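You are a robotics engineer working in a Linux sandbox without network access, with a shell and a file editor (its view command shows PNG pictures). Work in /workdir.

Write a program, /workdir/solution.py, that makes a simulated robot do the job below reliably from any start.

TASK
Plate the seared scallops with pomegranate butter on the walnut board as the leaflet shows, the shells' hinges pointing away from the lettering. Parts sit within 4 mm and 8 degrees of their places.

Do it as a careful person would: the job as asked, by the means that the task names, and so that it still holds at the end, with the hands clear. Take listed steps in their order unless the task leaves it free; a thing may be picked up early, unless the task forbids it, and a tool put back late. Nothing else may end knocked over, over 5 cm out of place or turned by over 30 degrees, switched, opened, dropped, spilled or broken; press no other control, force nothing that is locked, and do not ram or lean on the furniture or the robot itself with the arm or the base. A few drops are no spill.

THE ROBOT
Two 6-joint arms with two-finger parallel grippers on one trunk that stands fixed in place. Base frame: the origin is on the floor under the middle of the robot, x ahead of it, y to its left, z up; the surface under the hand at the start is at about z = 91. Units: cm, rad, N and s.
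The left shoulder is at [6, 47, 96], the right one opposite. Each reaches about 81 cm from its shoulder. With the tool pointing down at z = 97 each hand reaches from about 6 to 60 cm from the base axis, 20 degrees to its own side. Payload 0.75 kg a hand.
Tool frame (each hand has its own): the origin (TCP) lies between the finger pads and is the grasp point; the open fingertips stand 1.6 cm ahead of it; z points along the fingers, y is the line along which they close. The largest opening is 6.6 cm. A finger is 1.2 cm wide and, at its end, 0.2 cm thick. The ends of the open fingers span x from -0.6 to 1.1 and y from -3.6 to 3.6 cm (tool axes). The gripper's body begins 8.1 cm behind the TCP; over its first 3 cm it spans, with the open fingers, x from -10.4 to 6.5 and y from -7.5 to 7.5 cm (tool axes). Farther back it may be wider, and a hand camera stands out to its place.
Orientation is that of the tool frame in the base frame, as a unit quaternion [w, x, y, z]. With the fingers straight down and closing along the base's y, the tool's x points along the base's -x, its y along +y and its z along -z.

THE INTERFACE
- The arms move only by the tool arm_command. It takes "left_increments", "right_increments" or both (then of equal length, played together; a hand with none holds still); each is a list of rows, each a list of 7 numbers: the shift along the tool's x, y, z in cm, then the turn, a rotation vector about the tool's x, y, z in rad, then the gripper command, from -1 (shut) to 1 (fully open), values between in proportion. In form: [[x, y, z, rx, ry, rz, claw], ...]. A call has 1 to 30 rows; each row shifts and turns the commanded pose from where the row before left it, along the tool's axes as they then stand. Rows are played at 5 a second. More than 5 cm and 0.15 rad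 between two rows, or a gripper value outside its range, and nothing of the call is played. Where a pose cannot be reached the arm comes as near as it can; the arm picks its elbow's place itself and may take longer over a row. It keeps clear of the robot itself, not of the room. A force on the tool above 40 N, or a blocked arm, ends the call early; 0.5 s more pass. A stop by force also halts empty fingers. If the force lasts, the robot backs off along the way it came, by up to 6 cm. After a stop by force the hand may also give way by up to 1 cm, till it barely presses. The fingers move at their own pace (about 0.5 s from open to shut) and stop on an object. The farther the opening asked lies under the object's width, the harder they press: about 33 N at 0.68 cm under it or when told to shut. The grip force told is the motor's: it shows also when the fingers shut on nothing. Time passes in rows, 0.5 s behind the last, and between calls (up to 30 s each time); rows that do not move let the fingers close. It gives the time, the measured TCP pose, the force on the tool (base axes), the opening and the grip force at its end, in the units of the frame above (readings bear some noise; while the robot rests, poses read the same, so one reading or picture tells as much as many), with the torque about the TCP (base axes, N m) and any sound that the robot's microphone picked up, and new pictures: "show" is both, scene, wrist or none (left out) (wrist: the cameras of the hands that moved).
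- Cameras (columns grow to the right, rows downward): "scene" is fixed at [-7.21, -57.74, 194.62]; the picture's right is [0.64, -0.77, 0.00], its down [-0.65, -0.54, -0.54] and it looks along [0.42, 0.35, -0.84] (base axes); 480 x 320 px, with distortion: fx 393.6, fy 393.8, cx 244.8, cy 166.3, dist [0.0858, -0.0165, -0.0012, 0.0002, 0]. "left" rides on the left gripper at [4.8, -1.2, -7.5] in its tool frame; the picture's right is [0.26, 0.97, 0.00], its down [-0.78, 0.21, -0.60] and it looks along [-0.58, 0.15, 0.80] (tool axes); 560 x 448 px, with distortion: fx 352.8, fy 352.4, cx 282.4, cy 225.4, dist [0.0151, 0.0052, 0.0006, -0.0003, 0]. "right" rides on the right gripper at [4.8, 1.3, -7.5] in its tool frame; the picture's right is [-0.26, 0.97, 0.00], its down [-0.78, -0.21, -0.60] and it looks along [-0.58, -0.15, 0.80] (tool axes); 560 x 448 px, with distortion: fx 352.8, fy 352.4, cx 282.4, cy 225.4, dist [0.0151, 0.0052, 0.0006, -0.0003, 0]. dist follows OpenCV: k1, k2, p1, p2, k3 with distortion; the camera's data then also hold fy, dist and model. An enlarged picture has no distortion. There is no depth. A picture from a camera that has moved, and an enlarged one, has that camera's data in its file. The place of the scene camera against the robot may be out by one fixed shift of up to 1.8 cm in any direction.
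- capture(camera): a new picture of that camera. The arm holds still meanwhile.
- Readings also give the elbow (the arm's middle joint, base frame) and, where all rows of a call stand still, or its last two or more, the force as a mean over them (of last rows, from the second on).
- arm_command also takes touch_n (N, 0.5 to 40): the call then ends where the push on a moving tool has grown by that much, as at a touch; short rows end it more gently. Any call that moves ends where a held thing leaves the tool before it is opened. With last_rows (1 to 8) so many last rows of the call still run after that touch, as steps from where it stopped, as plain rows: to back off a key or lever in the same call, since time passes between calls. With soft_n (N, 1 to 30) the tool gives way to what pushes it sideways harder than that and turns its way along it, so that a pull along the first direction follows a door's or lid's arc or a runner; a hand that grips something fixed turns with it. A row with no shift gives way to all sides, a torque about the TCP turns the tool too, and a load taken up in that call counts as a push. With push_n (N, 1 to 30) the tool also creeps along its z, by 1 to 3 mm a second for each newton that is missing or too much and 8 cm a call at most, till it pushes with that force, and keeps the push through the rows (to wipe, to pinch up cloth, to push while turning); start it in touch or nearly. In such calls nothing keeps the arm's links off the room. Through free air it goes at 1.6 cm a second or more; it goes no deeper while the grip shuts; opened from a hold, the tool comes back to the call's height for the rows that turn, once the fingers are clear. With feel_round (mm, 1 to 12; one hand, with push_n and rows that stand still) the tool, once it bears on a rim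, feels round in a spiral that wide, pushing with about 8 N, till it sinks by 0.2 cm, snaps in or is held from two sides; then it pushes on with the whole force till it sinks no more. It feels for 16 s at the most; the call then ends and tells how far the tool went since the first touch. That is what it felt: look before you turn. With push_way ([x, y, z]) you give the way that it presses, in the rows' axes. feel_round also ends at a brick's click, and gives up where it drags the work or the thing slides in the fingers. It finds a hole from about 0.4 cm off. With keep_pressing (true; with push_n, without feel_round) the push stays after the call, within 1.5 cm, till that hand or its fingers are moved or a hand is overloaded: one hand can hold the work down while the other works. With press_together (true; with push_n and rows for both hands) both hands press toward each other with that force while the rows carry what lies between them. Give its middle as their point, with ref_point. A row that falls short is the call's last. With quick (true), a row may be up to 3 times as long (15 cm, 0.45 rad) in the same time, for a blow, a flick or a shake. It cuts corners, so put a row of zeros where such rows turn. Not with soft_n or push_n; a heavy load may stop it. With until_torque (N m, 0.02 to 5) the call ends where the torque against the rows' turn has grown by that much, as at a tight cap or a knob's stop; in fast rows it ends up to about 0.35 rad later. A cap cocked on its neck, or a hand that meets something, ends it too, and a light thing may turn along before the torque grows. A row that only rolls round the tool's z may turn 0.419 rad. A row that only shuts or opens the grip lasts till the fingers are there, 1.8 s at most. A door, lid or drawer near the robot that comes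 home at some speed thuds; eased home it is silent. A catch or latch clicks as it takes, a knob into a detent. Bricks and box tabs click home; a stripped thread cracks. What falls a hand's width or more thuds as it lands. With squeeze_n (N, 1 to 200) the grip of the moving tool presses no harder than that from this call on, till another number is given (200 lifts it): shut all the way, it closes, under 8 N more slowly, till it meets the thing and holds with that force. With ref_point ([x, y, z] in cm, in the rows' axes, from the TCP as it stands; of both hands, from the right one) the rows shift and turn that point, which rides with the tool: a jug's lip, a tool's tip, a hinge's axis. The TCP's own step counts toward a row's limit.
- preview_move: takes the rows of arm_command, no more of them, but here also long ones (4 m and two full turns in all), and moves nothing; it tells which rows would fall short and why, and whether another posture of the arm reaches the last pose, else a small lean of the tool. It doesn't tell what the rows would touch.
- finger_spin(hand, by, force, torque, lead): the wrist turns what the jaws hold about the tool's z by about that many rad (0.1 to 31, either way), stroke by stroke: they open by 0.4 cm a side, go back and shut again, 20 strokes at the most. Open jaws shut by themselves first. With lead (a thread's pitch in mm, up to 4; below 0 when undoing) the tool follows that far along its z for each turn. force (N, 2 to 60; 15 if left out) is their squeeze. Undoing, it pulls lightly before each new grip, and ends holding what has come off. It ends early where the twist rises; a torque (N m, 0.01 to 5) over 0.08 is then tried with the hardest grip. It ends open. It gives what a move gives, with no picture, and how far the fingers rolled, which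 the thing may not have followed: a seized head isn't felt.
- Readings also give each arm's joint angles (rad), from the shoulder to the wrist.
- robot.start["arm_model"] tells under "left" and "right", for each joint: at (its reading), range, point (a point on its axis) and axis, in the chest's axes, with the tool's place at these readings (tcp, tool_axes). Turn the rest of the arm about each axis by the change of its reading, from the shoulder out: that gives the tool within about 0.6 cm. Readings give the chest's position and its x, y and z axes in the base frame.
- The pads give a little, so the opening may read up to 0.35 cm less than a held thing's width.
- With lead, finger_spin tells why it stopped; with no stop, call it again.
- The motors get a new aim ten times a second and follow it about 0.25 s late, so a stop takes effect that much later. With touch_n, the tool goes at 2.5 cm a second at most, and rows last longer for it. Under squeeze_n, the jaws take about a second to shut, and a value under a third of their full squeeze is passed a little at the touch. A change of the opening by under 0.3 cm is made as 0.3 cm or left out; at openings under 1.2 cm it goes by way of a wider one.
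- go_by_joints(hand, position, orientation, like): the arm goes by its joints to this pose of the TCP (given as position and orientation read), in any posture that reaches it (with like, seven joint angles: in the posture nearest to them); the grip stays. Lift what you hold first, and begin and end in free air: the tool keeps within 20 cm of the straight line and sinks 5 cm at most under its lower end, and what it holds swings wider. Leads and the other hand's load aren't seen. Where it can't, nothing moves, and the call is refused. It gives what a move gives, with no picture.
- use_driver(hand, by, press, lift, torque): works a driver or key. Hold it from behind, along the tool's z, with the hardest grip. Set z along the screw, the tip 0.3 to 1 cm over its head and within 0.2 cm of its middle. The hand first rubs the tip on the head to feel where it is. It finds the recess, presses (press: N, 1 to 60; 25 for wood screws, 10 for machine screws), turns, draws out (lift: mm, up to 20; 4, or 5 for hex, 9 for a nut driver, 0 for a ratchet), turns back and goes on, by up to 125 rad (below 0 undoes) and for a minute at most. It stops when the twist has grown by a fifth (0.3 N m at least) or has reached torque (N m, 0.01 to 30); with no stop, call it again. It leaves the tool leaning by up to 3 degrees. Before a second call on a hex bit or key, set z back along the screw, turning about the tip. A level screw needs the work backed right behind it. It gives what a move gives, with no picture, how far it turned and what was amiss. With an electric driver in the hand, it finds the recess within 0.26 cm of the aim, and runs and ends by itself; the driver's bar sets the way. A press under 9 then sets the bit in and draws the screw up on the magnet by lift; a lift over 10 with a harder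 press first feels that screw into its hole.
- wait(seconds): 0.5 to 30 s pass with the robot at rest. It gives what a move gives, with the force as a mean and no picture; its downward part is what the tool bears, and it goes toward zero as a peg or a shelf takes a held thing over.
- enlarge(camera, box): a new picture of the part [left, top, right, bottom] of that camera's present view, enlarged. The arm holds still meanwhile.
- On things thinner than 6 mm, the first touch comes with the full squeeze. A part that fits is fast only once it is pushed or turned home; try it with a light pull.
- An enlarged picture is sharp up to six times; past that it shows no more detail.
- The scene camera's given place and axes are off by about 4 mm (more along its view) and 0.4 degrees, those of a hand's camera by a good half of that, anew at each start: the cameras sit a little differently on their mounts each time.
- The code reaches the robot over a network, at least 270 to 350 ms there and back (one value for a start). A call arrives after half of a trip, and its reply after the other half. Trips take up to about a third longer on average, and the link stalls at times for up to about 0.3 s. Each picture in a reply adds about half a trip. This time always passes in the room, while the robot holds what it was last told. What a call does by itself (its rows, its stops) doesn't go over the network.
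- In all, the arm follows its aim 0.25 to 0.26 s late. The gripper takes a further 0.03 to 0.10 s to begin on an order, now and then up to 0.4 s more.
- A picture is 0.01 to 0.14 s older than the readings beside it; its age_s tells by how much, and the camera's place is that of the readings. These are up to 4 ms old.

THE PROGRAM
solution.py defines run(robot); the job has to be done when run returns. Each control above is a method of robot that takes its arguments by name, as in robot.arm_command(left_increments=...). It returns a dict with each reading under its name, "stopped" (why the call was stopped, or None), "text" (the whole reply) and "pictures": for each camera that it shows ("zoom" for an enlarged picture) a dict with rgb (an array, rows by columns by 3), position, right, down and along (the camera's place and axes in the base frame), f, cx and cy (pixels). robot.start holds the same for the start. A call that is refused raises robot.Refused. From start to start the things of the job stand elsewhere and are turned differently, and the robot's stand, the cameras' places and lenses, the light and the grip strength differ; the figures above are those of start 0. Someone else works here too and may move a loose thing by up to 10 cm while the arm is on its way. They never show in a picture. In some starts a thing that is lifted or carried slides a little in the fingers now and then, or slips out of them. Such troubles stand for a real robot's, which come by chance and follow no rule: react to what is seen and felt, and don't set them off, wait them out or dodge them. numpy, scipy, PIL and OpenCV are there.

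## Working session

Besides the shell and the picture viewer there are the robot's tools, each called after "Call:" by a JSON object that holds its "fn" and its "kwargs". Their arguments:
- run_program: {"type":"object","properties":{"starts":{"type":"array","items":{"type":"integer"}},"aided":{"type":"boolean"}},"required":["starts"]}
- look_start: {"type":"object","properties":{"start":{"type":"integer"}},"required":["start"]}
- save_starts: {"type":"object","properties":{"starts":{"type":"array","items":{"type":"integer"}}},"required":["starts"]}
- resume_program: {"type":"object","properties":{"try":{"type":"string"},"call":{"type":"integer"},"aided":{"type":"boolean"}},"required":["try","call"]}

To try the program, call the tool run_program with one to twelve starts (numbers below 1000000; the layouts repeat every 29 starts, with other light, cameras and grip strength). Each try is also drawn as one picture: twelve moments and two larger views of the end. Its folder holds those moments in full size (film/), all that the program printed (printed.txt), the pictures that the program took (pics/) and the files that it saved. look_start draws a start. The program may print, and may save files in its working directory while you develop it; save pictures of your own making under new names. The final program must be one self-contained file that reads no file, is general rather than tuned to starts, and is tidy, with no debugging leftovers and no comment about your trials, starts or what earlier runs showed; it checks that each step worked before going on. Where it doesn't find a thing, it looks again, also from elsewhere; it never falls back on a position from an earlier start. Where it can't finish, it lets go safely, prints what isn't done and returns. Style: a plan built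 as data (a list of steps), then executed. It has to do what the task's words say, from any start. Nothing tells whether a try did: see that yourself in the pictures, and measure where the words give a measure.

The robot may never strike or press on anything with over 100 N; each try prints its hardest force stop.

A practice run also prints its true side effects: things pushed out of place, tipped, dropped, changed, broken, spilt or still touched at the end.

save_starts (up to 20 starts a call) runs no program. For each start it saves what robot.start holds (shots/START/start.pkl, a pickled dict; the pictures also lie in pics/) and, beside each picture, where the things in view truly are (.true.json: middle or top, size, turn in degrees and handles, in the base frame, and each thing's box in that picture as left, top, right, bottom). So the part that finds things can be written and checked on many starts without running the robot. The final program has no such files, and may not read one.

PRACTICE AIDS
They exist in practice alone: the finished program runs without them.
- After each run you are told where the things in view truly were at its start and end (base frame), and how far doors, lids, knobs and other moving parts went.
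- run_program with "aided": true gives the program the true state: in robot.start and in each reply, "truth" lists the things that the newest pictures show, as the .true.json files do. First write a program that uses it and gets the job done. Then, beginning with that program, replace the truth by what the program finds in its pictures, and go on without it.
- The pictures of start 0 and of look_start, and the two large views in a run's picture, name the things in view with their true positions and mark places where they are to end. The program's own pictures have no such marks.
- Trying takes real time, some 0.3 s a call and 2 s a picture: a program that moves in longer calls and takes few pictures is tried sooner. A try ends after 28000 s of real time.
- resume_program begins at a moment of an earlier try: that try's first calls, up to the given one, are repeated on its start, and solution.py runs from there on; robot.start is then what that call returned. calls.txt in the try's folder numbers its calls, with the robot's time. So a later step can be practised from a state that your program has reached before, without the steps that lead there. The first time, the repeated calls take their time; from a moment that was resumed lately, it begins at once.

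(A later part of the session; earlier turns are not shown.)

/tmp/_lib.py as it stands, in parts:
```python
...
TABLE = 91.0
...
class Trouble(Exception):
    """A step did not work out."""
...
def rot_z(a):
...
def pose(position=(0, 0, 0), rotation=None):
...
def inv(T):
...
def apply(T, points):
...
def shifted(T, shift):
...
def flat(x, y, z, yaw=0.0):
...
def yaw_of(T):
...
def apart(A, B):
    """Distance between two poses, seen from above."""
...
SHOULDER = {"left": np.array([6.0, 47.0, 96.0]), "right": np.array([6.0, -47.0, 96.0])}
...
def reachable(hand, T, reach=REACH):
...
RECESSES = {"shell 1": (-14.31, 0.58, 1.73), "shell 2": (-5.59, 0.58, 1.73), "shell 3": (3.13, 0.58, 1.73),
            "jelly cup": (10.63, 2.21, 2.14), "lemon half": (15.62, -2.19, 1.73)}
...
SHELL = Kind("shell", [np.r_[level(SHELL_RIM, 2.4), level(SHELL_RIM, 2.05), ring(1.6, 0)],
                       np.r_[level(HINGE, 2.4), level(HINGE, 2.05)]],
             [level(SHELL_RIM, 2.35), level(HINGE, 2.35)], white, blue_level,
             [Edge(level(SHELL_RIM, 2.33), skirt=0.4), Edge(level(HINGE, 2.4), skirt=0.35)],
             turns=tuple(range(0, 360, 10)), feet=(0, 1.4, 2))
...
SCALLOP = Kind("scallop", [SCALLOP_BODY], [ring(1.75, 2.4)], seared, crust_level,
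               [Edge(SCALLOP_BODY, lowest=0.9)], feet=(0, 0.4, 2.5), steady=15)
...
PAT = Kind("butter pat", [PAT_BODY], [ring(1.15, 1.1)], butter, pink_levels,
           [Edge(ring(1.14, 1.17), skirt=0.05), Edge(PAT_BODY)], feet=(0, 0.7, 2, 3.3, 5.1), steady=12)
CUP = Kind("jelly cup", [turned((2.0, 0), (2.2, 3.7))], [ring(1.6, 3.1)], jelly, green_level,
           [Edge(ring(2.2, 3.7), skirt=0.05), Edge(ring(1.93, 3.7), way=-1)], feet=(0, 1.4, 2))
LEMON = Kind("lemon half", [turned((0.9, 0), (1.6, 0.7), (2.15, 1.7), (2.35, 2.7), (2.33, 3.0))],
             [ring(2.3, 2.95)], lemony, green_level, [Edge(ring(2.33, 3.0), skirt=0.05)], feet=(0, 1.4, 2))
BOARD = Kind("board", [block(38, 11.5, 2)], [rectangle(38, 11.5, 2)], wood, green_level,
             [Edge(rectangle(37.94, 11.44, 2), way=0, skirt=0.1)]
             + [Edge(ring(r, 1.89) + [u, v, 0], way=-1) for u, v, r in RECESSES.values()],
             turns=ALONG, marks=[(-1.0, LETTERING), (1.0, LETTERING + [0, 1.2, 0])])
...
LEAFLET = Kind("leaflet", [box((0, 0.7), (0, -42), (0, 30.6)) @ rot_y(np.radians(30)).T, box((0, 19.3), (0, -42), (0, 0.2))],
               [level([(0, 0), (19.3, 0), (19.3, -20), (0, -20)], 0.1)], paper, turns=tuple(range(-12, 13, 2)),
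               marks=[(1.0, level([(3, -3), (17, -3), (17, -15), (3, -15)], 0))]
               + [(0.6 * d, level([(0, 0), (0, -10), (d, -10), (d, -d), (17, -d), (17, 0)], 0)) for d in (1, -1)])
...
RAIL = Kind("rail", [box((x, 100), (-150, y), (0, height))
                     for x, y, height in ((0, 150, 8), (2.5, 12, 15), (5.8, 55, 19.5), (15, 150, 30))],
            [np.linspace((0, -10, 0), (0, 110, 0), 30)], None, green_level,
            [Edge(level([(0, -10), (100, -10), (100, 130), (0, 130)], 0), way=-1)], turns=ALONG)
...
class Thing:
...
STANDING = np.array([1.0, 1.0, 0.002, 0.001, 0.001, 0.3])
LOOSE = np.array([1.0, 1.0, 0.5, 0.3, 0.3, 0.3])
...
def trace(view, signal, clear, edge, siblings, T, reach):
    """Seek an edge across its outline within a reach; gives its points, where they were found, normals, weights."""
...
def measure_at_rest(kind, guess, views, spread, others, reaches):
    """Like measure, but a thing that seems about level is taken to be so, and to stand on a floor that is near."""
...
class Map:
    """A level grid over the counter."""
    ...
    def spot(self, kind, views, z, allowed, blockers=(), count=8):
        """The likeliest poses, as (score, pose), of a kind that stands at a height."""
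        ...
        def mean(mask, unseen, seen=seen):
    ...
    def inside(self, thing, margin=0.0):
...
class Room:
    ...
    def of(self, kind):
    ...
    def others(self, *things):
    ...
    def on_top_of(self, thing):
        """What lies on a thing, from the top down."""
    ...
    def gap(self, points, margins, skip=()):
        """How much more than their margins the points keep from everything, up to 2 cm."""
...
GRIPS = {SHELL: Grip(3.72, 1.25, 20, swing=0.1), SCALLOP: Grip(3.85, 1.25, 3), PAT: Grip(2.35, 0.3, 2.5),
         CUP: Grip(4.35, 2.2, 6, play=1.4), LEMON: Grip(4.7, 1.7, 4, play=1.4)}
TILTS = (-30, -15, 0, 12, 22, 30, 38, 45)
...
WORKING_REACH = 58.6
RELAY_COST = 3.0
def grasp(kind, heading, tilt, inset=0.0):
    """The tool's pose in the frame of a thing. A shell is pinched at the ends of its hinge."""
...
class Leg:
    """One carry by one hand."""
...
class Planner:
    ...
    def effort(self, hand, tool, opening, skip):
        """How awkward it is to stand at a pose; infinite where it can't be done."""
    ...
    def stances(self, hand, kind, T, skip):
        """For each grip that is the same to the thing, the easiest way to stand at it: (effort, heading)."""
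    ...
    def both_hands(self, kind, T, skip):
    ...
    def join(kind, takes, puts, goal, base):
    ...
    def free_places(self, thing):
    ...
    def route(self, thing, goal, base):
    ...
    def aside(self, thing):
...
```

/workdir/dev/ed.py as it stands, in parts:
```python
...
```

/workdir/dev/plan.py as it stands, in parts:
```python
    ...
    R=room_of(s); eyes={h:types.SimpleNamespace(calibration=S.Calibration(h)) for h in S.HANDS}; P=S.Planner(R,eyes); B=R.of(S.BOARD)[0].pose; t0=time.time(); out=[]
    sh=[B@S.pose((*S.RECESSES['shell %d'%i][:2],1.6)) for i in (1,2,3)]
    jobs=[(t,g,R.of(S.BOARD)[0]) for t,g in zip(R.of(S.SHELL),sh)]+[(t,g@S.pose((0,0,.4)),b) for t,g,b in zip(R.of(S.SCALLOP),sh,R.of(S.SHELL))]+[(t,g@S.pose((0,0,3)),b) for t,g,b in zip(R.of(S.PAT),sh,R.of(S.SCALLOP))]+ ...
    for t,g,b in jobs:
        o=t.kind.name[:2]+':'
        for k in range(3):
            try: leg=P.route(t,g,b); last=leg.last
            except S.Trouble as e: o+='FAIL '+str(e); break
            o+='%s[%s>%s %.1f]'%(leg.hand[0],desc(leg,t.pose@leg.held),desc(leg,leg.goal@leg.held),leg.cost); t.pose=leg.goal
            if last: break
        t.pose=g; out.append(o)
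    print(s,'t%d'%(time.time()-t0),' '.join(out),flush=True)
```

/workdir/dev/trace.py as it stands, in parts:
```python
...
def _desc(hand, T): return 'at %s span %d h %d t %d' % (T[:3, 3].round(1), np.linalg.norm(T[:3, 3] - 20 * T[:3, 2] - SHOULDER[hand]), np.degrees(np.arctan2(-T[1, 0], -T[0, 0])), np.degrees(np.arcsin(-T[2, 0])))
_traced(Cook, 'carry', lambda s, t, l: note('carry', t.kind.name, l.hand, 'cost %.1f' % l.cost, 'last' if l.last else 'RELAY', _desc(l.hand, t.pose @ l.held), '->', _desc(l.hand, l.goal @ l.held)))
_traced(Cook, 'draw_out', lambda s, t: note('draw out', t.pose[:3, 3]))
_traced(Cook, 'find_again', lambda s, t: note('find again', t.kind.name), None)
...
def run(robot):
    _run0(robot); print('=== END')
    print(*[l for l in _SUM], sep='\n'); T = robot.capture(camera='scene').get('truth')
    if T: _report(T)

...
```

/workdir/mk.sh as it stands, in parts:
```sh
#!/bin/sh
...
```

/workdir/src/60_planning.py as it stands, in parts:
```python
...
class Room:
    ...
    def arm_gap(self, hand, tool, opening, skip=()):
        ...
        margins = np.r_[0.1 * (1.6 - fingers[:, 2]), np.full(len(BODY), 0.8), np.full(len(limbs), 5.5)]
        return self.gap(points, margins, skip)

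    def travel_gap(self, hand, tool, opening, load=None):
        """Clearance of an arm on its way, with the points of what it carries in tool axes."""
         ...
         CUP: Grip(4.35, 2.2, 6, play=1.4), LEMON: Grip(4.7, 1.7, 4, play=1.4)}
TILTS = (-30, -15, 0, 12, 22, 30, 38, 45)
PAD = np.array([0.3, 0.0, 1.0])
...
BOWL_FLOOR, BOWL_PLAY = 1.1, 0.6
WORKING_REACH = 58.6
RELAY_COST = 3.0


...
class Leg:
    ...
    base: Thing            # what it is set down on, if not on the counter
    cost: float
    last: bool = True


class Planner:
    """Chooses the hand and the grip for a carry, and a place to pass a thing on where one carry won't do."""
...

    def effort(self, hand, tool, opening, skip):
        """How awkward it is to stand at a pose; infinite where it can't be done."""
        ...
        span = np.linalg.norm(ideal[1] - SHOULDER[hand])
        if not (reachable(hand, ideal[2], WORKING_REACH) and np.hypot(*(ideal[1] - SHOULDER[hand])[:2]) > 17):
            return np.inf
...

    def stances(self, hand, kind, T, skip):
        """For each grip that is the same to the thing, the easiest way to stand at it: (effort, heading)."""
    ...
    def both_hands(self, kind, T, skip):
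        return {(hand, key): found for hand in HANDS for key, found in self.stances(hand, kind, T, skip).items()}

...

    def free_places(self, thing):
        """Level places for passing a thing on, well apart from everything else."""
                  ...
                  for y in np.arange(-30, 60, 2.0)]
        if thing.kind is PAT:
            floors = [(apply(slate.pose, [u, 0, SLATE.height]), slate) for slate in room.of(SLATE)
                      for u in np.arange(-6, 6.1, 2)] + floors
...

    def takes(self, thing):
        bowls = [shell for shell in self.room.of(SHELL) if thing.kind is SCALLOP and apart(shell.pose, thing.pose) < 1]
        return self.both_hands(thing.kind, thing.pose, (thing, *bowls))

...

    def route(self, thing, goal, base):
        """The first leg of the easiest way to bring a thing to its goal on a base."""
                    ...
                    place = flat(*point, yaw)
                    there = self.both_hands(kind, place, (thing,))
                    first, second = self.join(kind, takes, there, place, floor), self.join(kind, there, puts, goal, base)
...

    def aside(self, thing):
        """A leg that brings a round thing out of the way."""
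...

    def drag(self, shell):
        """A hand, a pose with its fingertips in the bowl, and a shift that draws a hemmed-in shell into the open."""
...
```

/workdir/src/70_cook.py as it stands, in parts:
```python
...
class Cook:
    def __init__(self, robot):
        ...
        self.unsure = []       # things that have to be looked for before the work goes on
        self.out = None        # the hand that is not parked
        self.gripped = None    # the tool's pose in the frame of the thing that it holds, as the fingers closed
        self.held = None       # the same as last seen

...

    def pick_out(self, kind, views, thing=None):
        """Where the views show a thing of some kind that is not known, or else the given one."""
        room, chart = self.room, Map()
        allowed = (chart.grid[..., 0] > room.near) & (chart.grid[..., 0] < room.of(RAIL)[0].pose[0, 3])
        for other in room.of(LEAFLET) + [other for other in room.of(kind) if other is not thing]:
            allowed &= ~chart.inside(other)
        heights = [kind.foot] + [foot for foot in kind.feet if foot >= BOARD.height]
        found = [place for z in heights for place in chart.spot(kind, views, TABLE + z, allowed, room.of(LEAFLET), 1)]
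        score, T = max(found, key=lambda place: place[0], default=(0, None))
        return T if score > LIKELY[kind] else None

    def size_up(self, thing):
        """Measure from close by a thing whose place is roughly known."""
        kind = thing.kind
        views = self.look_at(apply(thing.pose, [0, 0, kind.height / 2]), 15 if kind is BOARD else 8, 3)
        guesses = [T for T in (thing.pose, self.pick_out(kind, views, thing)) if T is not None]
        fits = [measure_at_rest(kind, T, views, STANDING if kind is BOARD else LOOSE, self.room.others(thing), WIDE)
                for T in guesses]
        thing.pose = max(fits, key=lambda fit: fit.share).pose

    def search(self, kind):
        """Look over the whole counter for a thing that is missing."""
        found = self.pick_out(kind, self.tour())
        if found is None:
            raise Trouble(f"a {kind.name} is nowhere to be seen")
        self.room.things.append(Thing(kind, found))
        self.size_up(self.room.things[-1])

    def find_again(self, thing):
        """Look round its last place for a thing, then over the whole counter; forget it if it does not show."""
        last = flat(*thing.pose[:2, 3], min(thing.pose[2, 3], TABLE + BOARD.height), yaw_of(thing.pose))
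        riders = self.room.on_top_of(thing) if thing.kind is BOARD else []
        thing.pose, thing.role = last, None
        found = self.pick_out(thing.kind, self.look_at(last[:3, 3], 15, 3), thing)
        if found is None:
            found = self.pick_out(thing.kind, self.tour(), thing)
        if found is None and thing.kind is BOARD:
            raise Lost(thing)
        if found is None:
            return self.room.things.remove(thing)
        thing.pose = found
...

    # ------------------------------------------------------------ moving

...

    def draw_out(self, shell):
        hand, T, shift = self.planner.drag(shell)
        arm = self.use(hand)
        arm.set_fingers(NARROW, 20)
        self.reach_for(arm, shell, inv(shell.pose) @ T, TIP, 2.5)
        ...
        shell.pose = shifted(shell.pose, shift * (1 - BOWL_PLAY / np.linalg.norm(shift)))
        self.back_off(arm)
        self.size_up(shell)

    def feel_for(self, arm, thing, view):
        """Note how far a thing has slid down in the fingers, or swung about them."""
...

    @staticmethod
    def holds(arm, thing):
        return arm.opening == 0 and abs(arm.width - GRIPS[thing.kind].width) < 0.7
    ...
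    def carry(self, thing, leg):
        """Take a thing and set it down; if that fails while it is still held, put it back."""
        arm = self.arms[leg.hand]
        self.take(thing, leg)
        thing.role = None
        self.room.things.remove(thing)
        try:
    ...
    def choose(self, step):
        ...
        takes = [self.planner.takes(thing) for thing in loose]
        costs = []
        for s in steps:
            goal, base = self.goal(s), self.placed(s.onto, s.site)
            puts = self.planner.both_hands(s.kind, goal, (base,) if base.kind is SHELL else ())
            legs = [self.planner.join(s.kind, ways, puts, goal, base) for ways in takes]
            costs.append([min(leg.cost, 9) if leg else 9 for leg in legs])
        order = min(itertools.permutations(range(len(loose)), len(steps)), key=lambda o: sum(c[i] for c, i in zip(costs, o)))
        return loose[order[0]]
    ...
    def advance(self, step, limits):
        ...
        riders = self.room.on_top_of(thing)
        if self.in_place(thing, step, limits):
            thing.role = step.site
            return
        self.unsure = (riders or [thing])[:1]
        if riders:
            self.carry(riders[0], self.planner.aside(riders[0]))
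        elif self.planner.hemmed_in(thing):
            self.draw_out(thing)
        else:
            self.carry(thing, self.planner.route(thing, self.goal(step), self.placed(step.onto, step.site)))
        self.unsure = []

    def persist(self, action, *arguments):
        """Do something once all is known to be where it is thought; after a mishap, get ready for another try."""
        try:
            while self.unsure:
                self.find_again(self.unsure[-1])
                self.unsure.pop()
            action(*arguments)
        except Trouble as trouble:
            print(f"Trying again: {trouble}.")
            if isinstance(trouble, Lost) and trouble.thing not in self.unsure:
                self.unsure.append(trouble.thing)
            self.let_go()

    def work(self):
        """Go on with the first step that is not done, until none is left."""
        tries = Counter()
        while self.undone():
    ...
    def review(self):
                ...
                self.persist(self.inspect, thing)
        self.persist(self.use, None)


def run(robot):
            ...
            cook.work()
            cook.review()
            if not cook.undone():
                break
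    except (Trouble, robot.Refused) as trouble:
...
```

```bash
cd /workdir/dev && python3 - <<'E'
from ed import *
sub(P,'''        return self.gap(points, margins, skip)

''','''        return min(self.gap(points, margins, skip), (points[:, 2] - margins).min() - TABLE + 0.15)

''')
sub(P,"TILTS = (-30, -15, 0, 12, 22, 30, 38, 45)","TILTS = (-30, -23, -15, 0, 12, 22, 30, 34, 38, 42, 45)")
sub(P,"WORKING_REACH = 58.6\nRELAY_COST = 3.0\n","WORKING_REACH, RELAY_REACH = 58.6, 57.5\nRELAY_COST, AWKWARD = 3.0, 4.5\n")
sub(P,"def effort(self, hand, tool, opening, skip):","def effort(self, hand, tool, opening, skip, reach=WORKING_REACH):")
sub(P,"reachable(hand, ideal[2], WORKING_REACH)","reachable(hand, ideal[2], reach)")
between(P,"    def stances(self","    @staticmethod\n    def join",'''    def stances(self, kind, T, skip, step=9, reach=WORKING_REACH):
        """For each hand and each grip that is the same to the thing, the easiest way to stand at it: (effort, way)."""
        if kind.round:
            options = {tilt: [(heading, tilt, 0.0) for heading in range(0, 360, step)] for tilt in TILTS}
        else:
            ways = [(heading, tilt, 0.0) for heading in (90, 270) for tilt in TILTS]
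            options = {way: [way] for way in ways + [(90, 22, 0.3), (90, 30, 0.3)]}
        best = {(hand, key): min((self.effort(hand, T @ grasp(kind, *way), GRIPS[kind].opening, skip, reach), way) for way in ways)
                for hand in HANDS for key, ways in options.items()}
        return {key: found for key, found in best.items() if found[0] < np.inf}

''')
between(P,"    def takes(self","    def route(self",'''    def takes(self, thing, without=()):
        """The stances for taking a thing; they are sought more finely where it is hard to get at."""
        bowls = [shell for shell in self.room.of(SHELL) if thing.kind is SCALLOP and apart(shell.pose, thing.pose) < 1]
        takes = self.stances(thing.kind, thing.pose, (thing, *bowls, *without))
        if least_effort(takes) > AWKWARD:
            takes = self.stances(thing.kind, thing.pose, (thing, *bowls, *without), step=3)
        return takes

    def hemmed_in(self, thing):
        return thing.kind is SHELL and thing.pose[2, 3] < TABLE + 0.8 and least_effort(self.takes(thing)) > 2

    def obstacle(self, thing):
        """What has to be set aside before a thing can be taken: what lies on it, or a loose neighbour in the hand's way."""
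        riders = self.room.on_top_of(thing)
        if riders:
            return riders[0]
        least = least_effort(self.takes(thing))
        if least > AWKWARD:
            near = [other for other in self.room.others(thing) if other.kind in GRIPS and other.kind.round
                    and other.role is None and apart(other.pose, thing.pose) < ELBOW_ROOM and self.takes(other)]
            for count in (1, 2):
                gains = {group: least_effort(self.takes(thing, group)) for group in itertools.combinations(near, count)}
                group = min(gains, key=gains.get, default=None)
                if group and gains[group] < least - RELAY_COST * count:
                    return group[0]
        return None

''')
between(P,"    def aside(self","    def drag(self",'''    def aside(self, thing, other):
        """A leg that brings a round thing out of the way to another."""
        takes, legs = self.takes(thing), []
        places = [place for place in self.free_places(thing) if np.linalg.norm(place[0] - other.pose[:3, 3]) > ELBOW_ROOM]
        for point, floor in sorted(places, key=lambda place: np.linalg.norm(place[0] - thing.pose[:3, 3])):
            there = self.stances(thing.kind, flat(*point), (thing,), reach=RELAY_REACH)
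            legs += filter(None, [self.join(thing.kind, takes, there, flat(*point), floor)])
            if len(legs) == 4:
                break
        if not legs:
            raise Trouble(f"there is no room to set the {thing.kind.name} aside")
        return min(legs, key=lambda leg: leg.cost)

''')
sub(P,"RELAY_COST, AWKWARD = 3.0, 4.5\n","RELAY_COST, AWKWARD = 3.0, 4.5\nELBOW_ROOM = 15.0\n")
sub(P,'''class Planner:''','''def least_effort(stances):
    return min((effort for effort, _ in stances.values()), default=np.inf)


class Planner:''')
sub(P,"there = self.both_hands(kind, place, (thing,))","there = self.stances(kind, place, (thing,), reach=RELAY_REACH)")
sub(P,"self.both_hands","self.stances",9); sub(K,"planner.both_hands","planner.stances",9)
between(K,"        riders = self.room.on_top_of(thing)\n        if self.in_place(thing, step, limits)","    def persist",'''        if self.in_place(thing, step, limits):
            thing.role = step.site
        elif obstacle := self.planner.obstacle(thing):
            self.carry(obstacle, self.planner.aside(obstacle, thing))
        elif self.planner.hemmed_in(thing):
            self.draw_out(thing, *self.planner.drag(thing))
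        else:
            self.carry(thing, self.planner.route(thing, self.goal(step), self.placed(step.onto, step.site)))

''')
sub(K,'''    def draw_out(self, shell):
        hand, T, shift = self.planner.drag(shell)
        arm = self.use(hand)
''','''    def draw_out(self, shell, hand, T, shift):
        """Shift a shell with the fingertips in its bowl."""
        arm = self.use(hand)
        self.unsure = [shell]
''')
sub(K,'''        self.back_off(arm)
        self.size_up(shell)
''','''        self.back_off(arm)
        if self.size_up(shell):
            self.unsure = []
''')
sub(K,'''        arm = self.arms[leg.hand]
        self.take(thing, leg)
''','''        arm = self.arms[leg.hand]
        self.unsure = [thing]
        self.take(thing, leg)
''')
sub(K,'''        self.back_off(arm)
        self.inspect(thing)
''','''        self.back_off(arm)
        self.inspect(thing)
        self.unsure = []
''')
between(K,"    def pick_out(self","    # ------------------------------------------------------------ moving",'''    def pick_out(self, kind, views, thing=None):
        """Where the views show a thing of some kind that is not known, or else the given one."""
        room, chart = self.room, Map()
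        allowed = (chart.grid[..., 0] > room.near) & (chart.grid[..., 0] < room.of(RAIL)[0].pose[0, 3])
        known = room.of(LEAFLET) + [other for other in room.of(kind) if other is not thing]
        for other in known:
            allowed &= ~chart.inside(other)
        heights = [kind.foot] + [foot for foot in kind.feet if foot >= BOARD.height]
        found = [place for z in heights for place in chart.spot(kind, views, TABLE + z, allowed, known, 1)]
        score, T = max(found, key=lambda place: place[0], default=(0, None))
        return T if score > LIKELY[kind] else None

    def size_up(self, thing):
        """Measure from close by a thing whose place is roughly known; tells whether it is there."""
        kind = thing.kind
        views = self.look_at(apply(thing.pose, [0, 0, kind.height / 2]), 15 if kind is BOARD else 8, 3)
        guesses = [T for T in (thing.pose, self.pick_out(kind, views, thing)) if T is not None]
        best = max((measure_at_rest(kind, T, views, STANDING if kind is BOARD else LOOSE, self.room.others(thing), WIDE)
                    for T in guesses), key=lambda fit: fit.share)
        if best.share > 0.4:
            thing.pose = best.pose
        return best.share > 0.4

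    def locate(self, thing, views):
        """Whether views from afar show a thing, and a look from close by bears them out."""
        found = self.pick_out(thing.kind, views, thing)
        if found is not None:
            thing.pose = found
        return found is not None and self.size_up(thing)

    def search(self, kind):
        """Look over the whole counter for a thing that is missing."""
        views, thing = self.tour(), Thing(kind, pose())
        self.room.things.append(thing)
        if not self.locate(thing, views):
            self.room.things.remove(thing)
            raise Trouble(f"a {kind.name} is nowhere to be seen")

    def find_again(self, thing):
        """Look round its last place for a thing, then over the whole counter; forget it if it does not show."""
        last = flat(*thing.pose[:2, 3], min(thing.pose[2, 3], TABLE + BOARD.height), yaw_of(thing.pose))
        riders = self.room.on_top_of(thing) if thing.kind is BOARD else []
        thing.pose, thing.role = last, None
        if self.locate(thing, self.look_at(last[:3, 3], 15, 3)) or self.locate(thing, self.tour()):
            for rider in riders:
                rider.pose = thing.pose @ inv(last) @ rider.pose
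        elif thing.kind is BOARD:
            thing.pose = last
            raise Lost(thing)
        else:
            self.room.things.remove(thing)

''')
sub('dev/trace.py',"lambda s, t: note('draw out'","lambda s, t, *a: note('draw out'")
sub('dev/plan.py',"""            try: leg=P.route(t,g,b); last=leg.last
""","""            try:
                ob=P.obstacle(t)
                if ob: leg=P.aside(ob,t); o+='ASIDE %s %s[%s>%s %.1f] to %s '%(ob.kind.name,leg.hand[0],desc(leg,ob.pose@leg.held),desc(leg,leg.goal@leg.held),leg.cost,leg.goal[:3,3].round()); ob.pose=leg.goal; continue
                if P.hemmed_in(t):
                    h,T,sh=P.drag(t); o+='DRAG %s %s '%(h[0],sh.round(1)); t.pose=S.shifted(t.pose,sh*(1-.6/np.linalg.norm(sh))); continue
                leg=P.route(t,g,b); last=leg.last
""")
sub('dev/plan.py',"for k in range(3):","for k in range(5):")
sub('dev/plan.py',"t.pose=g; out.append(o)","t.pose=g; t.role='x'; out.append(o)")
sub('dev/plan.py',"g@S.pose((0,0,.4))","g@S.pose((0,0,.9))"); sub('dev/plan.py',"g@S.pose((0,0,3))","g@S.pose((0,0,3.5))")
sub('dev/plan.py',"S.RECESSES['shell %d'%i][:2],1.6","S.RECESSES['shell %d'%i][:2],1.4"); sub('dev/plan.py',"S.RECESSES[k.name][:2],1.6","S.RECESSES[k.name][:2],1.4")
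sub('dev/plan.py',"(0,0,.9)","(0,0,1.1)"); sub('dev/plan.py',"(0,0,3.5)","(0,0,3.7)")
E
cd /workdir; python3 --version; (python3 dev/plan.py 3 7 11 20 0 1 2 4 5 6 8 9 10 12 13 > /tmp/p1.txt 2>&1 &  python3 dev/plan.py 14 15 16 17 18 19 21 22 23 24 25 26 27 28 > /tmp/p2.txt 2>&1; wait); cat /tmp/p1.txt /tmp/p2.txt | sed -E 's/\[[0-9]+h-?[0-9]+t(-?[0-9]+)>[0-9]+h-?[0-9]+t-?[0-9]+ /[t\1 /g'
```

```text
Python 3.13.15
3 t54 sh:l[t22 1.1] sh:l[t22 2.1] sh:l[t34 4.1] sc:l[t12 0.5] sc:l[t12 0.5] sc:l[t29 1.3] bu:l[t38 5.3] bu:l[t22 2.8] bu:r[t-29 8.8]l[t29 2.8] je:r[t29 1.4] le:r[t22 1.2]
7 t35 sh:DRAG l [-2.6  0.   0. ] l[t22 1.2] sh:l[t22 1.2] sh:l[t22 1.7] sc:l[t12 0.5] sc:l[t12 0.6] sc:l[t12 0.6] bu:l[t12 3.8] bu:l[t22 2.8] bu:ASIDE jelly cup l[t38 3.0] to [37. 34. 91.] r[t45 5.0] je:l[t29 1.3] le:r[t22 1.4]
11 t45 sh:DRAG l [-3.6  0.   0. ] l[t22 1.3] sh:l[t-14 3.1] sc:l[t12 0.5] sc:l[t12 0.5] bu:r[t-14 2.4]l[t12 2.1] bu:l[t12 2.2] bu:r[t22 2.9] je:r[t12 0.8] le:r[t22 1.4]
20 t61 sh:l[t29 7.9] sh:l[t29 5.6] sc:l[t12 0.7] sc:l[t12 0.7] bu:r[t-29 3.2]l[t22 2.4] bu:l[t12 2.1] bu:l[t-4 0.8] je:l[t38 2.4] le:r[t29 1.4]
0 t36 sh:DRAG l [-3.6  0.   0. ] l[t22 1.2] sh:l[t22 1.8] sh:l[t0 0.5]l[t42 5.0] sc:l[t12 0.5] sc:l[t12 0.8] sc:l[t29 1.4] bu:l[t48 5.7] bu:l[t29 4.5] bu:r[t38 4.6] je:r[t42 3.1] le:r[t12 0.8]
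1 t26 sh:DRAG l [-3.4 -1.2  0. ] l[t22 1.3] sh:l[t22 1.2] sh:l[t-14 2.2] sc:l[t0 0.5] sc:l[t0 0.5] sc:l[t12 0.5] bu:l[t38 4.6] bu:l[t10 4.7] bu:l[t12 2.1] je:r[t45 3.5] le:r[t12 0.7]
2 t45 sh:l[t22 1.1] sh:l[t22 2.2] sh:l[t0 0.6]l[t34 4.1] sc:l[t12 0.5] sc:l[t12 0.8] sc:l[t29 1.3] bu:l[t12 2.1] bu:r[t22 1.4]l[t22 2.4] bu:l[t29 2.8] je:r[t45 5.7] le:r[t34 2.5]
4 t20 sh:l[t29 1.8] sh:l[t29 2.5] sh:DRAG l [-4.3  1.6  0. ] l[t29 1.9] sc:l[t12 0.6] sc:l[t12 0.6] sc:l[t22 0.9] bu:l[t12 2.1] bu:l[t34 3.3] bu:l[t22 4.2] je:r[t45 3.6] le:r[t34 2.4]
5 t51 sh:DRAG l [-2.6  0.   0. ] l[t22 1.4] sh:l[t-23 2.5] sh:l[t38 4.0] sc:l[t12 0.5] sc:l[t12 0.6] sc:l[t29 1.3] bu:r[t-14 1.7]l[t12 2.1] bu:r[t0 1.0]l[t12 2.3] bu:r[t38 5.0] je:r[t34 2.5] le:r[t22 1.3]
6 t38 sh:l[t22 2.2] sh:l[t22 1.8] sh:l[t-14 3.6] sc:l[t12 0.5] sc:l[t12 0.5] sc:l[t12 0.8] bu:r[t0 1.0]l[t12 2.1] bu:l[t-3 2.3] bu:l[t22 4.2] je:r[t-23 3.0] le:r[t-14 1.6]
8 t19 sh:l[t22 1.5] sh:l[t22 1.2] sh:l[t22 1.2] sc:l[t12 0.5] sc:l[t12 0.5] sc:l[t12 0.5] bu:l[t-1 2.9] bu:l[t38 4.6] bu:l[t12 2.1] je:r[t34 2.2] le:r[t22 1.0]
9 t31 sh:l[t-14 1.5]l[t29 1.6] sh:l[t29 2.5] sh:l[t-23 2.7] sc:l[t12 0.6] sc:l[t12 0.6] sc:l[t12 0.8] bu:l[t12 2.2] bu:l[t29 3.2] bu:l[t38 3.7] je:r[t38 2.9] le:r[t-23 2.2]
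10 t19 sh:DRAG l [-4.6  0.   0. ] l[t22 1.8] sh:l[t22 1.1] sh:l[t22 2.0] sc:l[t12 0.5] sc:l[t12 0.6] sc:l[t12 0.6] bu:l[t38 4.6] bu:l[t10 3.8] bu:l[t12 2.4] je:r[t42 3.5] le:r[t29 1.6]
12 t39 sh:l[t29 5.0] sh:l[t29 1.5] sh:l[t12 0.4]l[t38 3.3] sc:l[t12 0.7] sc:l[t22 0.9] sc:l[t29 1.4] bu:l[t34 5.0] bu:l[t22 2.4] bu:r[t-14 2.3]l[t29 3.0] je:r[t38 3.0] le:r[t29 1.5]
13 t20 sh:l[t29 1.7] sh:l[t-23 2.5] sh:l[t29 2.0] sc:l[t12 0.6] sc:l[t12 0.7] sc:l[t12 0.7] bu:l[t12 3.9] bu:l[t12 2.2] bu:l[t42 4.3] je:r[t38 3.0] le:r[t22 0.7]
14 t54 sh:DRAG l [-3.6  0.   0. ] l[t29 7.8] sh:l[t29 6.2] sh:l[t29 5.2] sc:l[t12 0.7] sc:l[t12 0.7] sc:l[t22 0.9] bu:l[t38 3.7] bu:l[t12 4.2] bu:l[t23 4.7] je:r[t45 6.7] le:r[t42 3.2]
15 t41 sh:DRAG l [-3.4  1.2  0. ] l[t22 4.1] sh:l[t22 1.1] sh:l[t29 2.9] sc:l[t12 0.5] sc:l[t12 0.5] sc:l[t22 0.8] bu:r[t29 2.3]l[t12 2.2] bu:l[t42 4.7] bu:l[t22 4.2] je:r[t34 1.8] le:r[t22 0.7]
16 t30 sh:DRAG l [-2.4  0.9  0. ] l[t22 1.2] sh:l[t22 1.3] sh:DRAG l [-2.6  0.   0. ] l[t22 1.1] sc:l[t12 0.5] sc:l[t12 0.6] sc:l[t12 0.6] bu:l[t12 2.1] bu:l[t12 2.1] bu:l[t22 4.2] je:r[t38 2.8] le:r[t-23 2.4]
17 t20 sh:l[t29 3.6] sh:l[t29 2.4] sh:l[t38 4.1] sc:l[t12 0.6] sc:l[t22 0.9] sc:l[t29 1.4] bu:l[t24 5.7] bu:l[t22 2.5] bu:l[t29 3.3] je:r[t42 3.3] le:r[t29 1.1]
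18 t81 sh:l[t22 1.8]r[t29 2.0] sh:l[t-14 4.2] sh:l[t34 2.2]l[t0 1.4] sc:l[t38 3.2] sc:l[t29 1.3] sc:l[t12 0.5] bu:r[t12 3.9] bu:r[t22 2.7] bu:l[t12 2.1] je:FAIL no hand can set down the jelly cup le:FAIL no hand can set down the lemon half
19 t49 sh:l[t12 0.5]l[t-14 2.1] sh:l[t22 1.4] sh:l[t38 4.2] sc:l[t12 0.5] sc:l[t12 0.6] sc:l[t29 1.3] bu:l[t22 2.9] bu:r[t12 1.1]l[t12 2.3] bu:r[t34 4.7] je:r[t34 2.0] le:r[t-14 2.1]
21 t34 sh:l[t29 5.4] sh:l[t29 2.4] sh:l[t12 0.8]l[t42 4.8] sc:l[t12 0.7] sc:l[t12 0.8] sc:r[t22 1.0] bu:l[t34 2.8] bu:r[t38 5.1] bu:r[t22 3.2] je:r[t22 1.4] le:r[t22 1.7]
22 t35 sh:l[t29 1.6] sh:l[t29 2.2] sh:l[t38 4.3] sc:l[t12 0.6] sc:l[t22 0.9] sc:l[t29 1.3] bu:r[t22 1.5]l[t12 2.1] bu:l[t22 4.3] bu:r[t29 4.0] je:r[t22 1.5] le:r[t-23 2.4]
23 t18 sh:l[t29 5.2] sh:l[t29 3.5] sh:l[t29 3.6] sc:l[t12 0.6] sc:l[t12 0.6] sc:l[t12 0.6] bu:l[t0 2.2] bu:l[t4 2.4] bu:l[t-7 2.8] je:l[t42 3.8] le:l[t34 1.6]
24 t44 sh:DRAG l [-3.6  0.   0. ] l[t29 4.2] sh:l[t-23 2.8] sh:l[t34 3.6] sc:l[t12 0.6] sc:l[t12 0.8] sc:l[t22 1.1] bu:r[t22 1.3]l[t12 2.1] bu:l[t38 3.8] bu:l[t22 2.8] je:r[t34 2.6]l[t34 2.2] le:r[t38 2.7]
25 t43 sh:l[t29 1.8] sh:l[t29 1.6] sh:l[t0 0.5]l[t38 4.3] sc:l[t12 0.6] sc:l[t12 0.9] sc:l[t29 1.3] bu:r[t12 1.0]l[t12 2.1] bu:l[t22 2.6] bu:l[t49 4.1] je:r[t34 2.0] le:r[t-23 2.1]
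26 t23 sh:l[t22 1.3] sh:l[t22 1.2] sh:l[t22 1.7] sc:l[t12 0.5] sc:l[t12 0.5] sc:l[t12 0.5] bu:l[t0 2.7] bu:l[t38 3.9] bu:r[t38 5.0] je:r[t45 5.9] le:r[t12 0.4]
27 t22 sh:l[t22 1.1] sh:l[t22 1.1] sh:DRAG l [-3.6  0.   0. ] l[t22 1.3] sc:l[t12 0.5] sc:l[t12 0.5] sc:l[t12 0.5] bu:l[t22 4.3] bu:l[t12 2.1] bu:l[t12 2.1] je:r[t38 2.4] le:r[t22 1.3]
28 t18 sh:l[t22 1.4] sh:l[t22 1.6] sh:l[t-14 2.4] sc:l[t12 0.5] sc:l[t12 0.5] sc:l[t12 0.5] bu:l[t7 3.1] bu:l[t29 2.9] bu:l[t34 3.3] je:r[t45 3.6] le:r[t29 1.9]
```

```bash
cd /workdir && grep -E 'carry|calibrated' runs/019_start18/printed.txt; grep -m3 ' rail \| board ' runs/019_start18/printed.txt; python3 - <<'E'
import sys; sys.path.insert(0,'dev')
from plan import *
R=room_of(18)
for t in R.things: print(t.kind.name,t.pose[:3,3].round(1),round(np.degrees(S.yaw_of(t.pose))))
E
```

```text
[51] calibrated: used 0.97 board 0.10 n 4069 [0.18, 0.32]
[51] carry shell left cost 1.7 RELAY at [47.5 31.  94. ] span 41 h 8 t 21 -> at [41.8  3.9 95.4] span 55 h -110 t 22
[83] carry shell left cost 5.0 RELAY at [47.2 44.8 94.2] span 36 h -30 t 29 -> at [43.1 -4.7 95.6] span 58 h -90 t 29
[118] carry shell right cost 1.6 last at [42.9 -5.2 95.4] span 53 h 88 t 22 -> at [38.7 -9.6 95.4] span 48 h 0 t 22
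[151] carry shell right cost 2.0 last at [41.6  3.4 95.5] span 54 h 70 t 30 -> at [38.6 -0.9 95.5] span 54 h 0 t 29
[177] carry shell left cost 0.6 last at [29.2 36.3 93.8] span 31 h -13 t 0 -> at [39.5  7.8 95.2] span 55 h 0 t 0
[205] carry scallop right cost 0.8 last at [30.9  5.8 94.4] span 53 h 62 t 21 -> at [43.  -9.8 96.5] span 48 h 44 t 22
[232] carry scallop left cost 1.3 last at [30.9 13.3 94.5] span 35 h -53 t 30 -> at [43.  -0.7 96.6] span 53 h -63 t 29
[264] carry scallop left cost 0.5 last at [31.1 20.2 94.4] span 37 h -44 t 12 -> at [43.3  7.7 96.5] span 53 h -45 t 12
[293] carry butter pat right cost 3.9 last at [26.8 -9.3 93.7] span 42 h 62 t 11 -> at [43.1 -9.5 98.1] span 53 h 53 t 12
[321] carry butter pat right cost 2.8 last at [ 31.6 -22.3  93.1] span 32 h 27 t 22 -> at [43.  -1.  98.2] span 55 h 53 t 22
[349] carry butter pat left cost 1.9 last at [24.1 10.3 93. ] span 42 h 0 t 11 -> at [43.4  7.7 98.1] span 54 h -27 t 12
[377] carry jelly cup right cost 4.3 RELAY at [ 46.4 -20.6  94.6] span 48 h 143 t -30 -> at [ 34.9 -17.2  94.6] span 50 h 99 t -29
[403] carry jelly cup left cost 4.3 last at [ 35.  -17.6  94.9] span 58 h -62 t 45 -> at [41.4 15.7 96.3] span 37 h -63 t 45
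[439] carry lemon half right cost 1.0 RELAY at [ 39.  -21.5  94.3] span 47 h 98 t -15 -> at [ 25.5 -21.6  94.3] span 41 h 54 t -14
[471] carry lemon half right cost 0.0 RELAY at [ 25.4 -21.9  94.3] span 36 h 54 t 0 -> at [ 25.3 -21.8  94.3] span 36 h 54 t 0
[495] carry lemon half left cost 4.4 last at [ 25.  -21.5  94.4] span 58 h -71 t 45 -> at [45.8 20.6 95.8] span 37 h -54 t 45
[51] calibrated: used 0.97 board 0.10 n 4069 [0.18, 0.32]
    fit1 survey rail at [ 51.15 -27.8   91.  ] d [ 1.5 -0.  -0. ] r [ 0.  -0.   0.1] tilt 0.0 share 0.74 n 976 like -1.00
    fit2 survey board at [43.75  4.62 91.  ] d [-0.5  0.2 -0. ] r [ 0.   0.  -0.6] tilt 0.0 share 0.91 n 2833 like -1.00
rail [ 51.3 -27.8  91. ] 0
leaflet [ 30.6 -27.8  91. ] -1
board [44.   4.5 91. ] 89
tray [31.3 13.  91. ] -91
slate [28.6 -9.4 91. ] -91
shell [43.7 30.3 91. ] -82
shell [33.1 35.3 91. ] 76
shell [44.3 46.5 91. ] -120
scallop [31.4 20.2 91.4] -91
scallop [31.3 13.  91.4] -21
scallop [31.2  5.8 91.4] 49
butter pat [26.9 -9.5 91.7] -134
butter pat [ 31.9 -22.4  91. ] -166
butter pat [24.3 10.2 91. ] 151
jelly cup [ 47.2 -21.2  91. ] 81
lemon half [ 39.3 -22.2  91. ] -83
```

```bash
cd /workdir/dev && python3 - <<'E'
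from ed import *
between(P,"    @staticmethod\n    def join","    def free_places",'')
between(P,"def least_effort","class Planner:",'''def least_effort(stances):
    return min((effort for effort, _ in stances.values()), default=np.inf)


def easiest(takes, puts):
    """The cost of the easiest carry from some stances to others, and their key."""
    return min(((effort + puts[key][0] + ((tilt - 5) / 28) ** 2 + 6 * inset, key)
                for key, (effort, (_, tilt, inset)) in takes.items() if key in puts),
               key=lambda option: option[0], default=(np.inf, None))


@dataclass
class Stop:
    """A place to set a thing down, with the stances at it."""
    pose: np.ndarray
    base: Thing
    stances: dict

    def leg(self, kind, takes):
        key = easiest(takes, self.stances)[1]
        way, other_way = takes[key][1], self.stances[key][1]
        return Leg(key[0], grasp(kind, *way), self.pose @ pose(rotation=rot_z(np.radians(other_way[0] - way[0]))), self.base)


''')
sub(P,"    cost: float\n    last: bool = True\n","")
sub(P,'''        if thing.kind is PAT:
            floors =''','''        if thing.kind in (PAT, CUP, LEMON):
            floors =''')
between(P,"    def route(self","    def drag(self",'''    def stop(self, thing, T, base):
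        return Stop(T, base, self.stances(thing.kind, T, (thing,), reach=RELAY_REACH))

    def last_stop(self, thing, goal, base):
        return Stop(goal, base, self.stances(thing.kind, goal, (thing, base if base.kind is SHELL else None)))

    def route(self, thing, goal, base):
        """The first leg of the easiest way to bring a thing to its goal on a base, with two stops between at most."""
        kind, takes = thing.kind, self.takes(thing)
        stops, onward = [self.last_stop(thing, goal, base)], [0.0]
        puts = stops[0].stances
        if takes and puts and easiest(takes, puts)[0] > RELAY_COST + 3:
            middle = np.mean([SHOULDER[min(ways, key=ways.get)[0]] for ways in (takes, puts)] + [goal[:3, 3]], 0)
            stops += [self.stop(thing, flat(*point, yaw), floor)
                      for point, floor in sorted(self.free_places(thing), key=lambda place: np.linalg.norm(place[0] - middle))[:16]
                      for yaw in np.radians(np.arange(0, 360, 360 if kind.round else 20))]
            onward += [np.inf] * (len(stops) - 1)
            for _ in range(2):
                onward = [0.0] + [RELAY_COST + min(easiest(stop.stances, other.stances)[0] + rest
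                                                   for other, rest in zip(stops, onward) if rest < np.inf) for stop in stops[1:]]
        costs = [easiest(takes, stop.stances)[0] + rest for stop, rest in zip(stops, onward)]
        if min(costs) == np.inf:
            raise Trouble(f"no hand can {'set down' if takes else 'take'} the {kind.name}")
        return stops[np.argmin(costs)].leg(kind, takes)

    def aside(self, thing, other):
        """A leg that brings a round thing out of the way to another, but no farther than need be."""
        takes = self.takes(thing)
        places = sorted((place for place in self.free_places(thing) if np.linalg.norm(place[0] - other.pose[:3, 3]) > ELBOW_ROOM),
                        key=lambda place: np.linalg.norm(place[0] - thing.pose[:3, 3]))
        stops = (self.stop(thing, flat(*point), floor) for point, floor in places)
        nearest = list(itertools.islice((stop for stop in stops if easiest(takes, stop.stances)[0] < np.inf), 4))
        if not nearest:
            raise Trouble(f"there is no room to set the {thing.kind.name} aside")
        return min(nearest, key=lambda stop: easiest(takes, stop.stances)[0]).leg(thing.kind, takes)

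''')
between(K,"        costs = []\n        for s in steps:","        order = min(",'''        stops = [self.planner.last_stop(nearest, self.goal(s), self.placed(s.onto, s.site)) for s in steps]
        costs = [[min(easiest(ways, stop.stances)[0], 9) for ways in takes] for stop in stops]
''')
sub('dev/trace.py',"'cost %.1f' % l.cost, 'last' if l.last else 'RELAY', ","")
sub('dev/plan.py',"""o+='ASIDE %s %s[%s>%s %.1f] to %s '%(ob.kind.name,leg.hand[0],desc(leg,ob.pose@leg.held),desc(leg,leg.goal@leg.held),leg.cost,leg.goal[:3,3].round())""","""o+='ASIDE %s %s[%s>%s] to %s '%(ob.kind.name,leg.hand[0],desc(leg,ob.pose@leg.held),desc(leg,leg.goal@leg.held),leg.goal[:3,3].round())""")
sub('dev/plan.py',"last=leg.last","last=S.apart(leg.goal,g)<.01")
sub('dev/plan.py',"""o+='%s[%s>%s %.1f]'%(leg.hand[0],desc(leg,t.pose@leg.held),desc(leg,leg.goal@leg.held),leg.cost)""","""o+='%s[%s>%s]%s'%(leg.hand[0],desc(leg,t.pose@leg.held),desc(leg,leg.goal@leg.held),'' if last else '@%d,%d,%.1f '%tuple(leg.goal[:3,3]))""")
E
cd /workdir; grep -n "join" src/*.py; (python3 dev/plan.py 3 7 > /tmp/p1.txt 2>&1 &  python3 dev/plan.py 18 24 > /tmp/p2.txt 2>&1; wait); cat /tmp/p1.txt /tmp/p2.txt
```

```text
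src/10_geometry.py:122:def joints_for(hand, T):
src/10_geometry.py:149:    q = joints_for(hand, T)
src/10_geometry.py:154:    """How hard the arm's weight pulls at each joint, in arbitrary units."""
src/10_geometry.py:164:    # joint zeros, sag under the arm's weight, place and tilt of the foot, place and turn of the tool
src/10_geometry.py:180:    def joints(self, T):
src/10_geometry.py:181:        q = joints_for(self.hand, inv(self.foot) @ T @ inv(self.play))
src/20_views.py:61:        self.q = joints_for(self.hand, self.camera_read @ inv(self.eye.mount))
src/50_arm.py:11:    """Drives one arm by its joints, which sag and stick."""
src/50_arm.py:21:        return joints_for(self.hand, tool_pose(self.reply, self.hand))
src/50_arm.py:36:        """Send joint commands, one for each row."""
src/50_arm.py:49:        """Move the joint commands through the stops."""
src/50_arm.py:61:        """Go roughly through joint readings."""
src/50_arm.py:75:        """The joints at which the shoulder alone has brought a point of the tool to a height."""
src/50_arm.py:94:            goal = self.eye.calibration.joints(T)
src/50_arm.py:117:        path = [self.eye.calibration.joints(shifted(start, shift * k))
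src/60_planning.py:61:        elbow, wrist, _ = links(hand, joints_for(hand, tool))
src/60_planning.py:150:        q = self.eyes[hand].calibration.joints(tool)
src/60_planning.py:156:                  self.room.arm_gap(hand, links(hand, joints_for(hand, tool) - SHOULDER_ONLY * 0.12)[2], opening, skip))
src/70_cook.py:44:def joints_at(hand, x, y, z, heading, tilt):
src/70_cook.py:45:    return joints_for(hand, pose((x, y, z), pointing(heading, tilt)))
src/70_cook.py:66:        self.arms["right"].travel(joints_at("right", *PARK["right"]))
src/70_cook.py:71:                q = joints_at(hand, x, y, z, heading + turn, tilt)
src/70_cook.py:72:                arm.travel(q if self.clearance(arm, q) > 1.9 else joints_at(hand, x, y, z, heading, tilt))
src/70_cook.py:75:                arm.travel(joints_at(hand, *SURVEY[hand][3]))
src/70_cook.py:76:            arm.travel(joints_at(hand, *PARK[hand]))
src/70_cook.py:141:            q = arm.eye.calibration.joints(T)
src/70_cook.py:224:            self.move(self.arms[self.out], joints_at(self.out, *PARK[self.out]))
src/70_cook.py:233:        start, home = arm.q, joints_at(arm.hand, *PARK[arm.hand])
src/70_cook.py:257:            goal, reach = arm.eye.calibration.joints(target), lever(arm.hand, apply(target, point))
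3 t50 sh:l[41h-10t22>50h0t22] sh:l[36h105t22>55h0t22] sh:l[42h146t34>58h0t34] sc:l[38h-41t12>49h-27t12] sc:l[43h-52t12>54h-45t12] sc:l[42h-54t29>53h-54t29] bu:l[54h-65t38>41h-36t38] bu:l[56h-64t22>51h-45t22] bu:r[51h125t-29>54h27t-29]@29,-10,91.0 l[53h-69t29>54h-45t29] je:r[46h8t29>54h54t29] le:r[41h-4t22>51h45t22]
7 t34 sh:DRAG l [-2.6  0.   0. ] l[39h12t22>44h1t22] sh:l[31h5t22>49h1t22] sh:l[31h-42t22>55h1t22] sc:l[33h-41t12>44h-26t12] sc:l[37h-43t12>49h-35t12] sc:l[43h-54t12>54h-35t12] bu:l[48h-70t12>45h-26t12] bu:l[56h-41t22>46h-44t22] bu:ASIDE jelly cup r[52h53t0>54h63t0] to [30. -2. 92.] r[49h-39t45>54h54t45] je:l[47h-63t29>54h-44t29] le:r[36h5t22>51h46t22]
18 t79 sh:l[41h7t22>55h-110t22]@43,7,92.4 r[54h69t29>46h-1t29] sh:l[26h166t-14>58h179t-14] sh:l[35h-29t34>32h-10t34]@39,34,91.0 l[44h-10t0>54h179t0] sc:l[28h-64t38>57h-55t38] sc:l[35h-57t29>53h-64t29] sc:l[47h-59t12>54h-46t12] bu:r[42h63t12>53h43t12] bu:r[32h22t22>55h43t22] bu:l[40h-65t12>54h-46t12] je:r[48h144t-29>54h144t-29]@28,-3,91.7 l[54h-63t12>48h-46t12] le:r[47h97t-14>55h126t-14]@28,-3,91.7 l[54h-63t12>49h-1t12]
24 t45 sh:DRAG l [-3.6  0.   0. ] l[44h35t29>49h-2t29] sh:l[42h-34t-23>54h178t-23] sh:l[50h-139t34>56h-2t34] sc:l[36h-27t12>52h-1t12] sc:l[40h-29t12>55h-10t12] sc:l[41h-40t22>55h-38t22] bu:r[53h46t22>48h53t22]@34,-2,91.0 l[55h-63t12>53h-20t12] bu:l[55h-62t38>46h-28t38] bu:l[46h-58t22>56h-29t22] je:r[54h-6t42>48h53t42]@40,2,91.7 l[47h-54t34>56h-47t34] le:r[52h-35t38>55h42t38]
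```

```bash
cd /workdir/dev && python3 - <<'E'
from ed import *
sub(K,'''        self.out = None        # the hand that is not parked
''','''        self.out = None        # the hand that is not parked
        self.upset = False     # whether that hand was broken off in the midst of something
''')
between(K,"    def persist(self","    def work(self",'''    def persist(self, action, *arguments):
        """Do something once the hand is free and all is where it is thought to be; after a mishap, note what is not."""
        try:
            if self.upset:
                self.let_go()
            while self.unsure:
                self.find_again(self.unsure[-1])
                self.unsure.pop()
            action(*arguments)
        except Trouble as trouble:
            print(f"Trying again: {trouble}.")
            self.upset = True
            if isinstance(trouble, Lost) and trouble.thing not in self.unsure:
                self.unsure.append(trouble.thing)

''')
sub(K,'''            self.back_off(arm)

    # ------------------------------------------------------------ the steps''','''            self.back_off(arm)
        self.upset = False

    # ------------------------------------------------------------ the steps''')
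sub(K,'''        self.persist(self.use, None)
''','''        self.persist(self.use, None)
''')
sub(K,'''            cook.review()
            if not cook.undone():
                break''','''            cook.review()
            if not (cook.undone() or cook.upset):
                break''')
sub('dev/trace.py',"""print(*[l for l in _SUM], sep='\\n'); T""","""print('\\n' * 30 + 'SUMMARY'); print(*[l for l in _SUM], sep='\\n'); T""")
E
cd /workdir; ./mk.sh dev/trace.py; cat dev/logger.py
```

```text
# ---- development harness (not part of the final program)
import pickle as _pickle, traceback as _tb, time as _time
class _Logged:
    def __init__(s, robot):
        s._r = robot; s.start = robot.start; s.Refused = robot.Refused; s.log = []; s.n = 0
        s._add('start', None, robot.start)
    def _add(s, name, k, r):
        r = dict(r); r.pop('text', None) if name != 'arm_command' or not r.get('stopped') else None
        pics = {}
        for c, p in r.get('pictures', {}).items():
            p = dict(p); p['png'] = cv2.imencode('.png', p.pop('rgb'), [cv2.IMWRITE_PNG_COMPRESSION, 1])[1].tobytes(); pics[c] = p
        r['pictures'] = pics
        s.log.append((name, k, r))
    def __getattr__(s, name):
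        def f(**k):
            r = getattr(s._r, name)(**k); s.n += 1
            if r.get('stopped') or 'sound' in r.get('text', '') or 'heard' in r.get('text', ''):
                print('   [call %d]' % s.n, r.get('stopped'), [l for l in r['text'].split('\n') if 'sound' in l or 'heard' in l])
            s._add(name, k, r); return r
        return f
_run = run
def run(robot):
    global DEV
    DEV = lg = _Logged(robot); t = _time.time()
    try: _run(lg)
    except Exception: _tb.print_exc(file=__import__('sys').stdout); raise
    finally:
        _pickle.dump(lg.log, open('log.pkl', 'wb')); print('real s', round(_time.time() - t), 'calls', lg.n)
```

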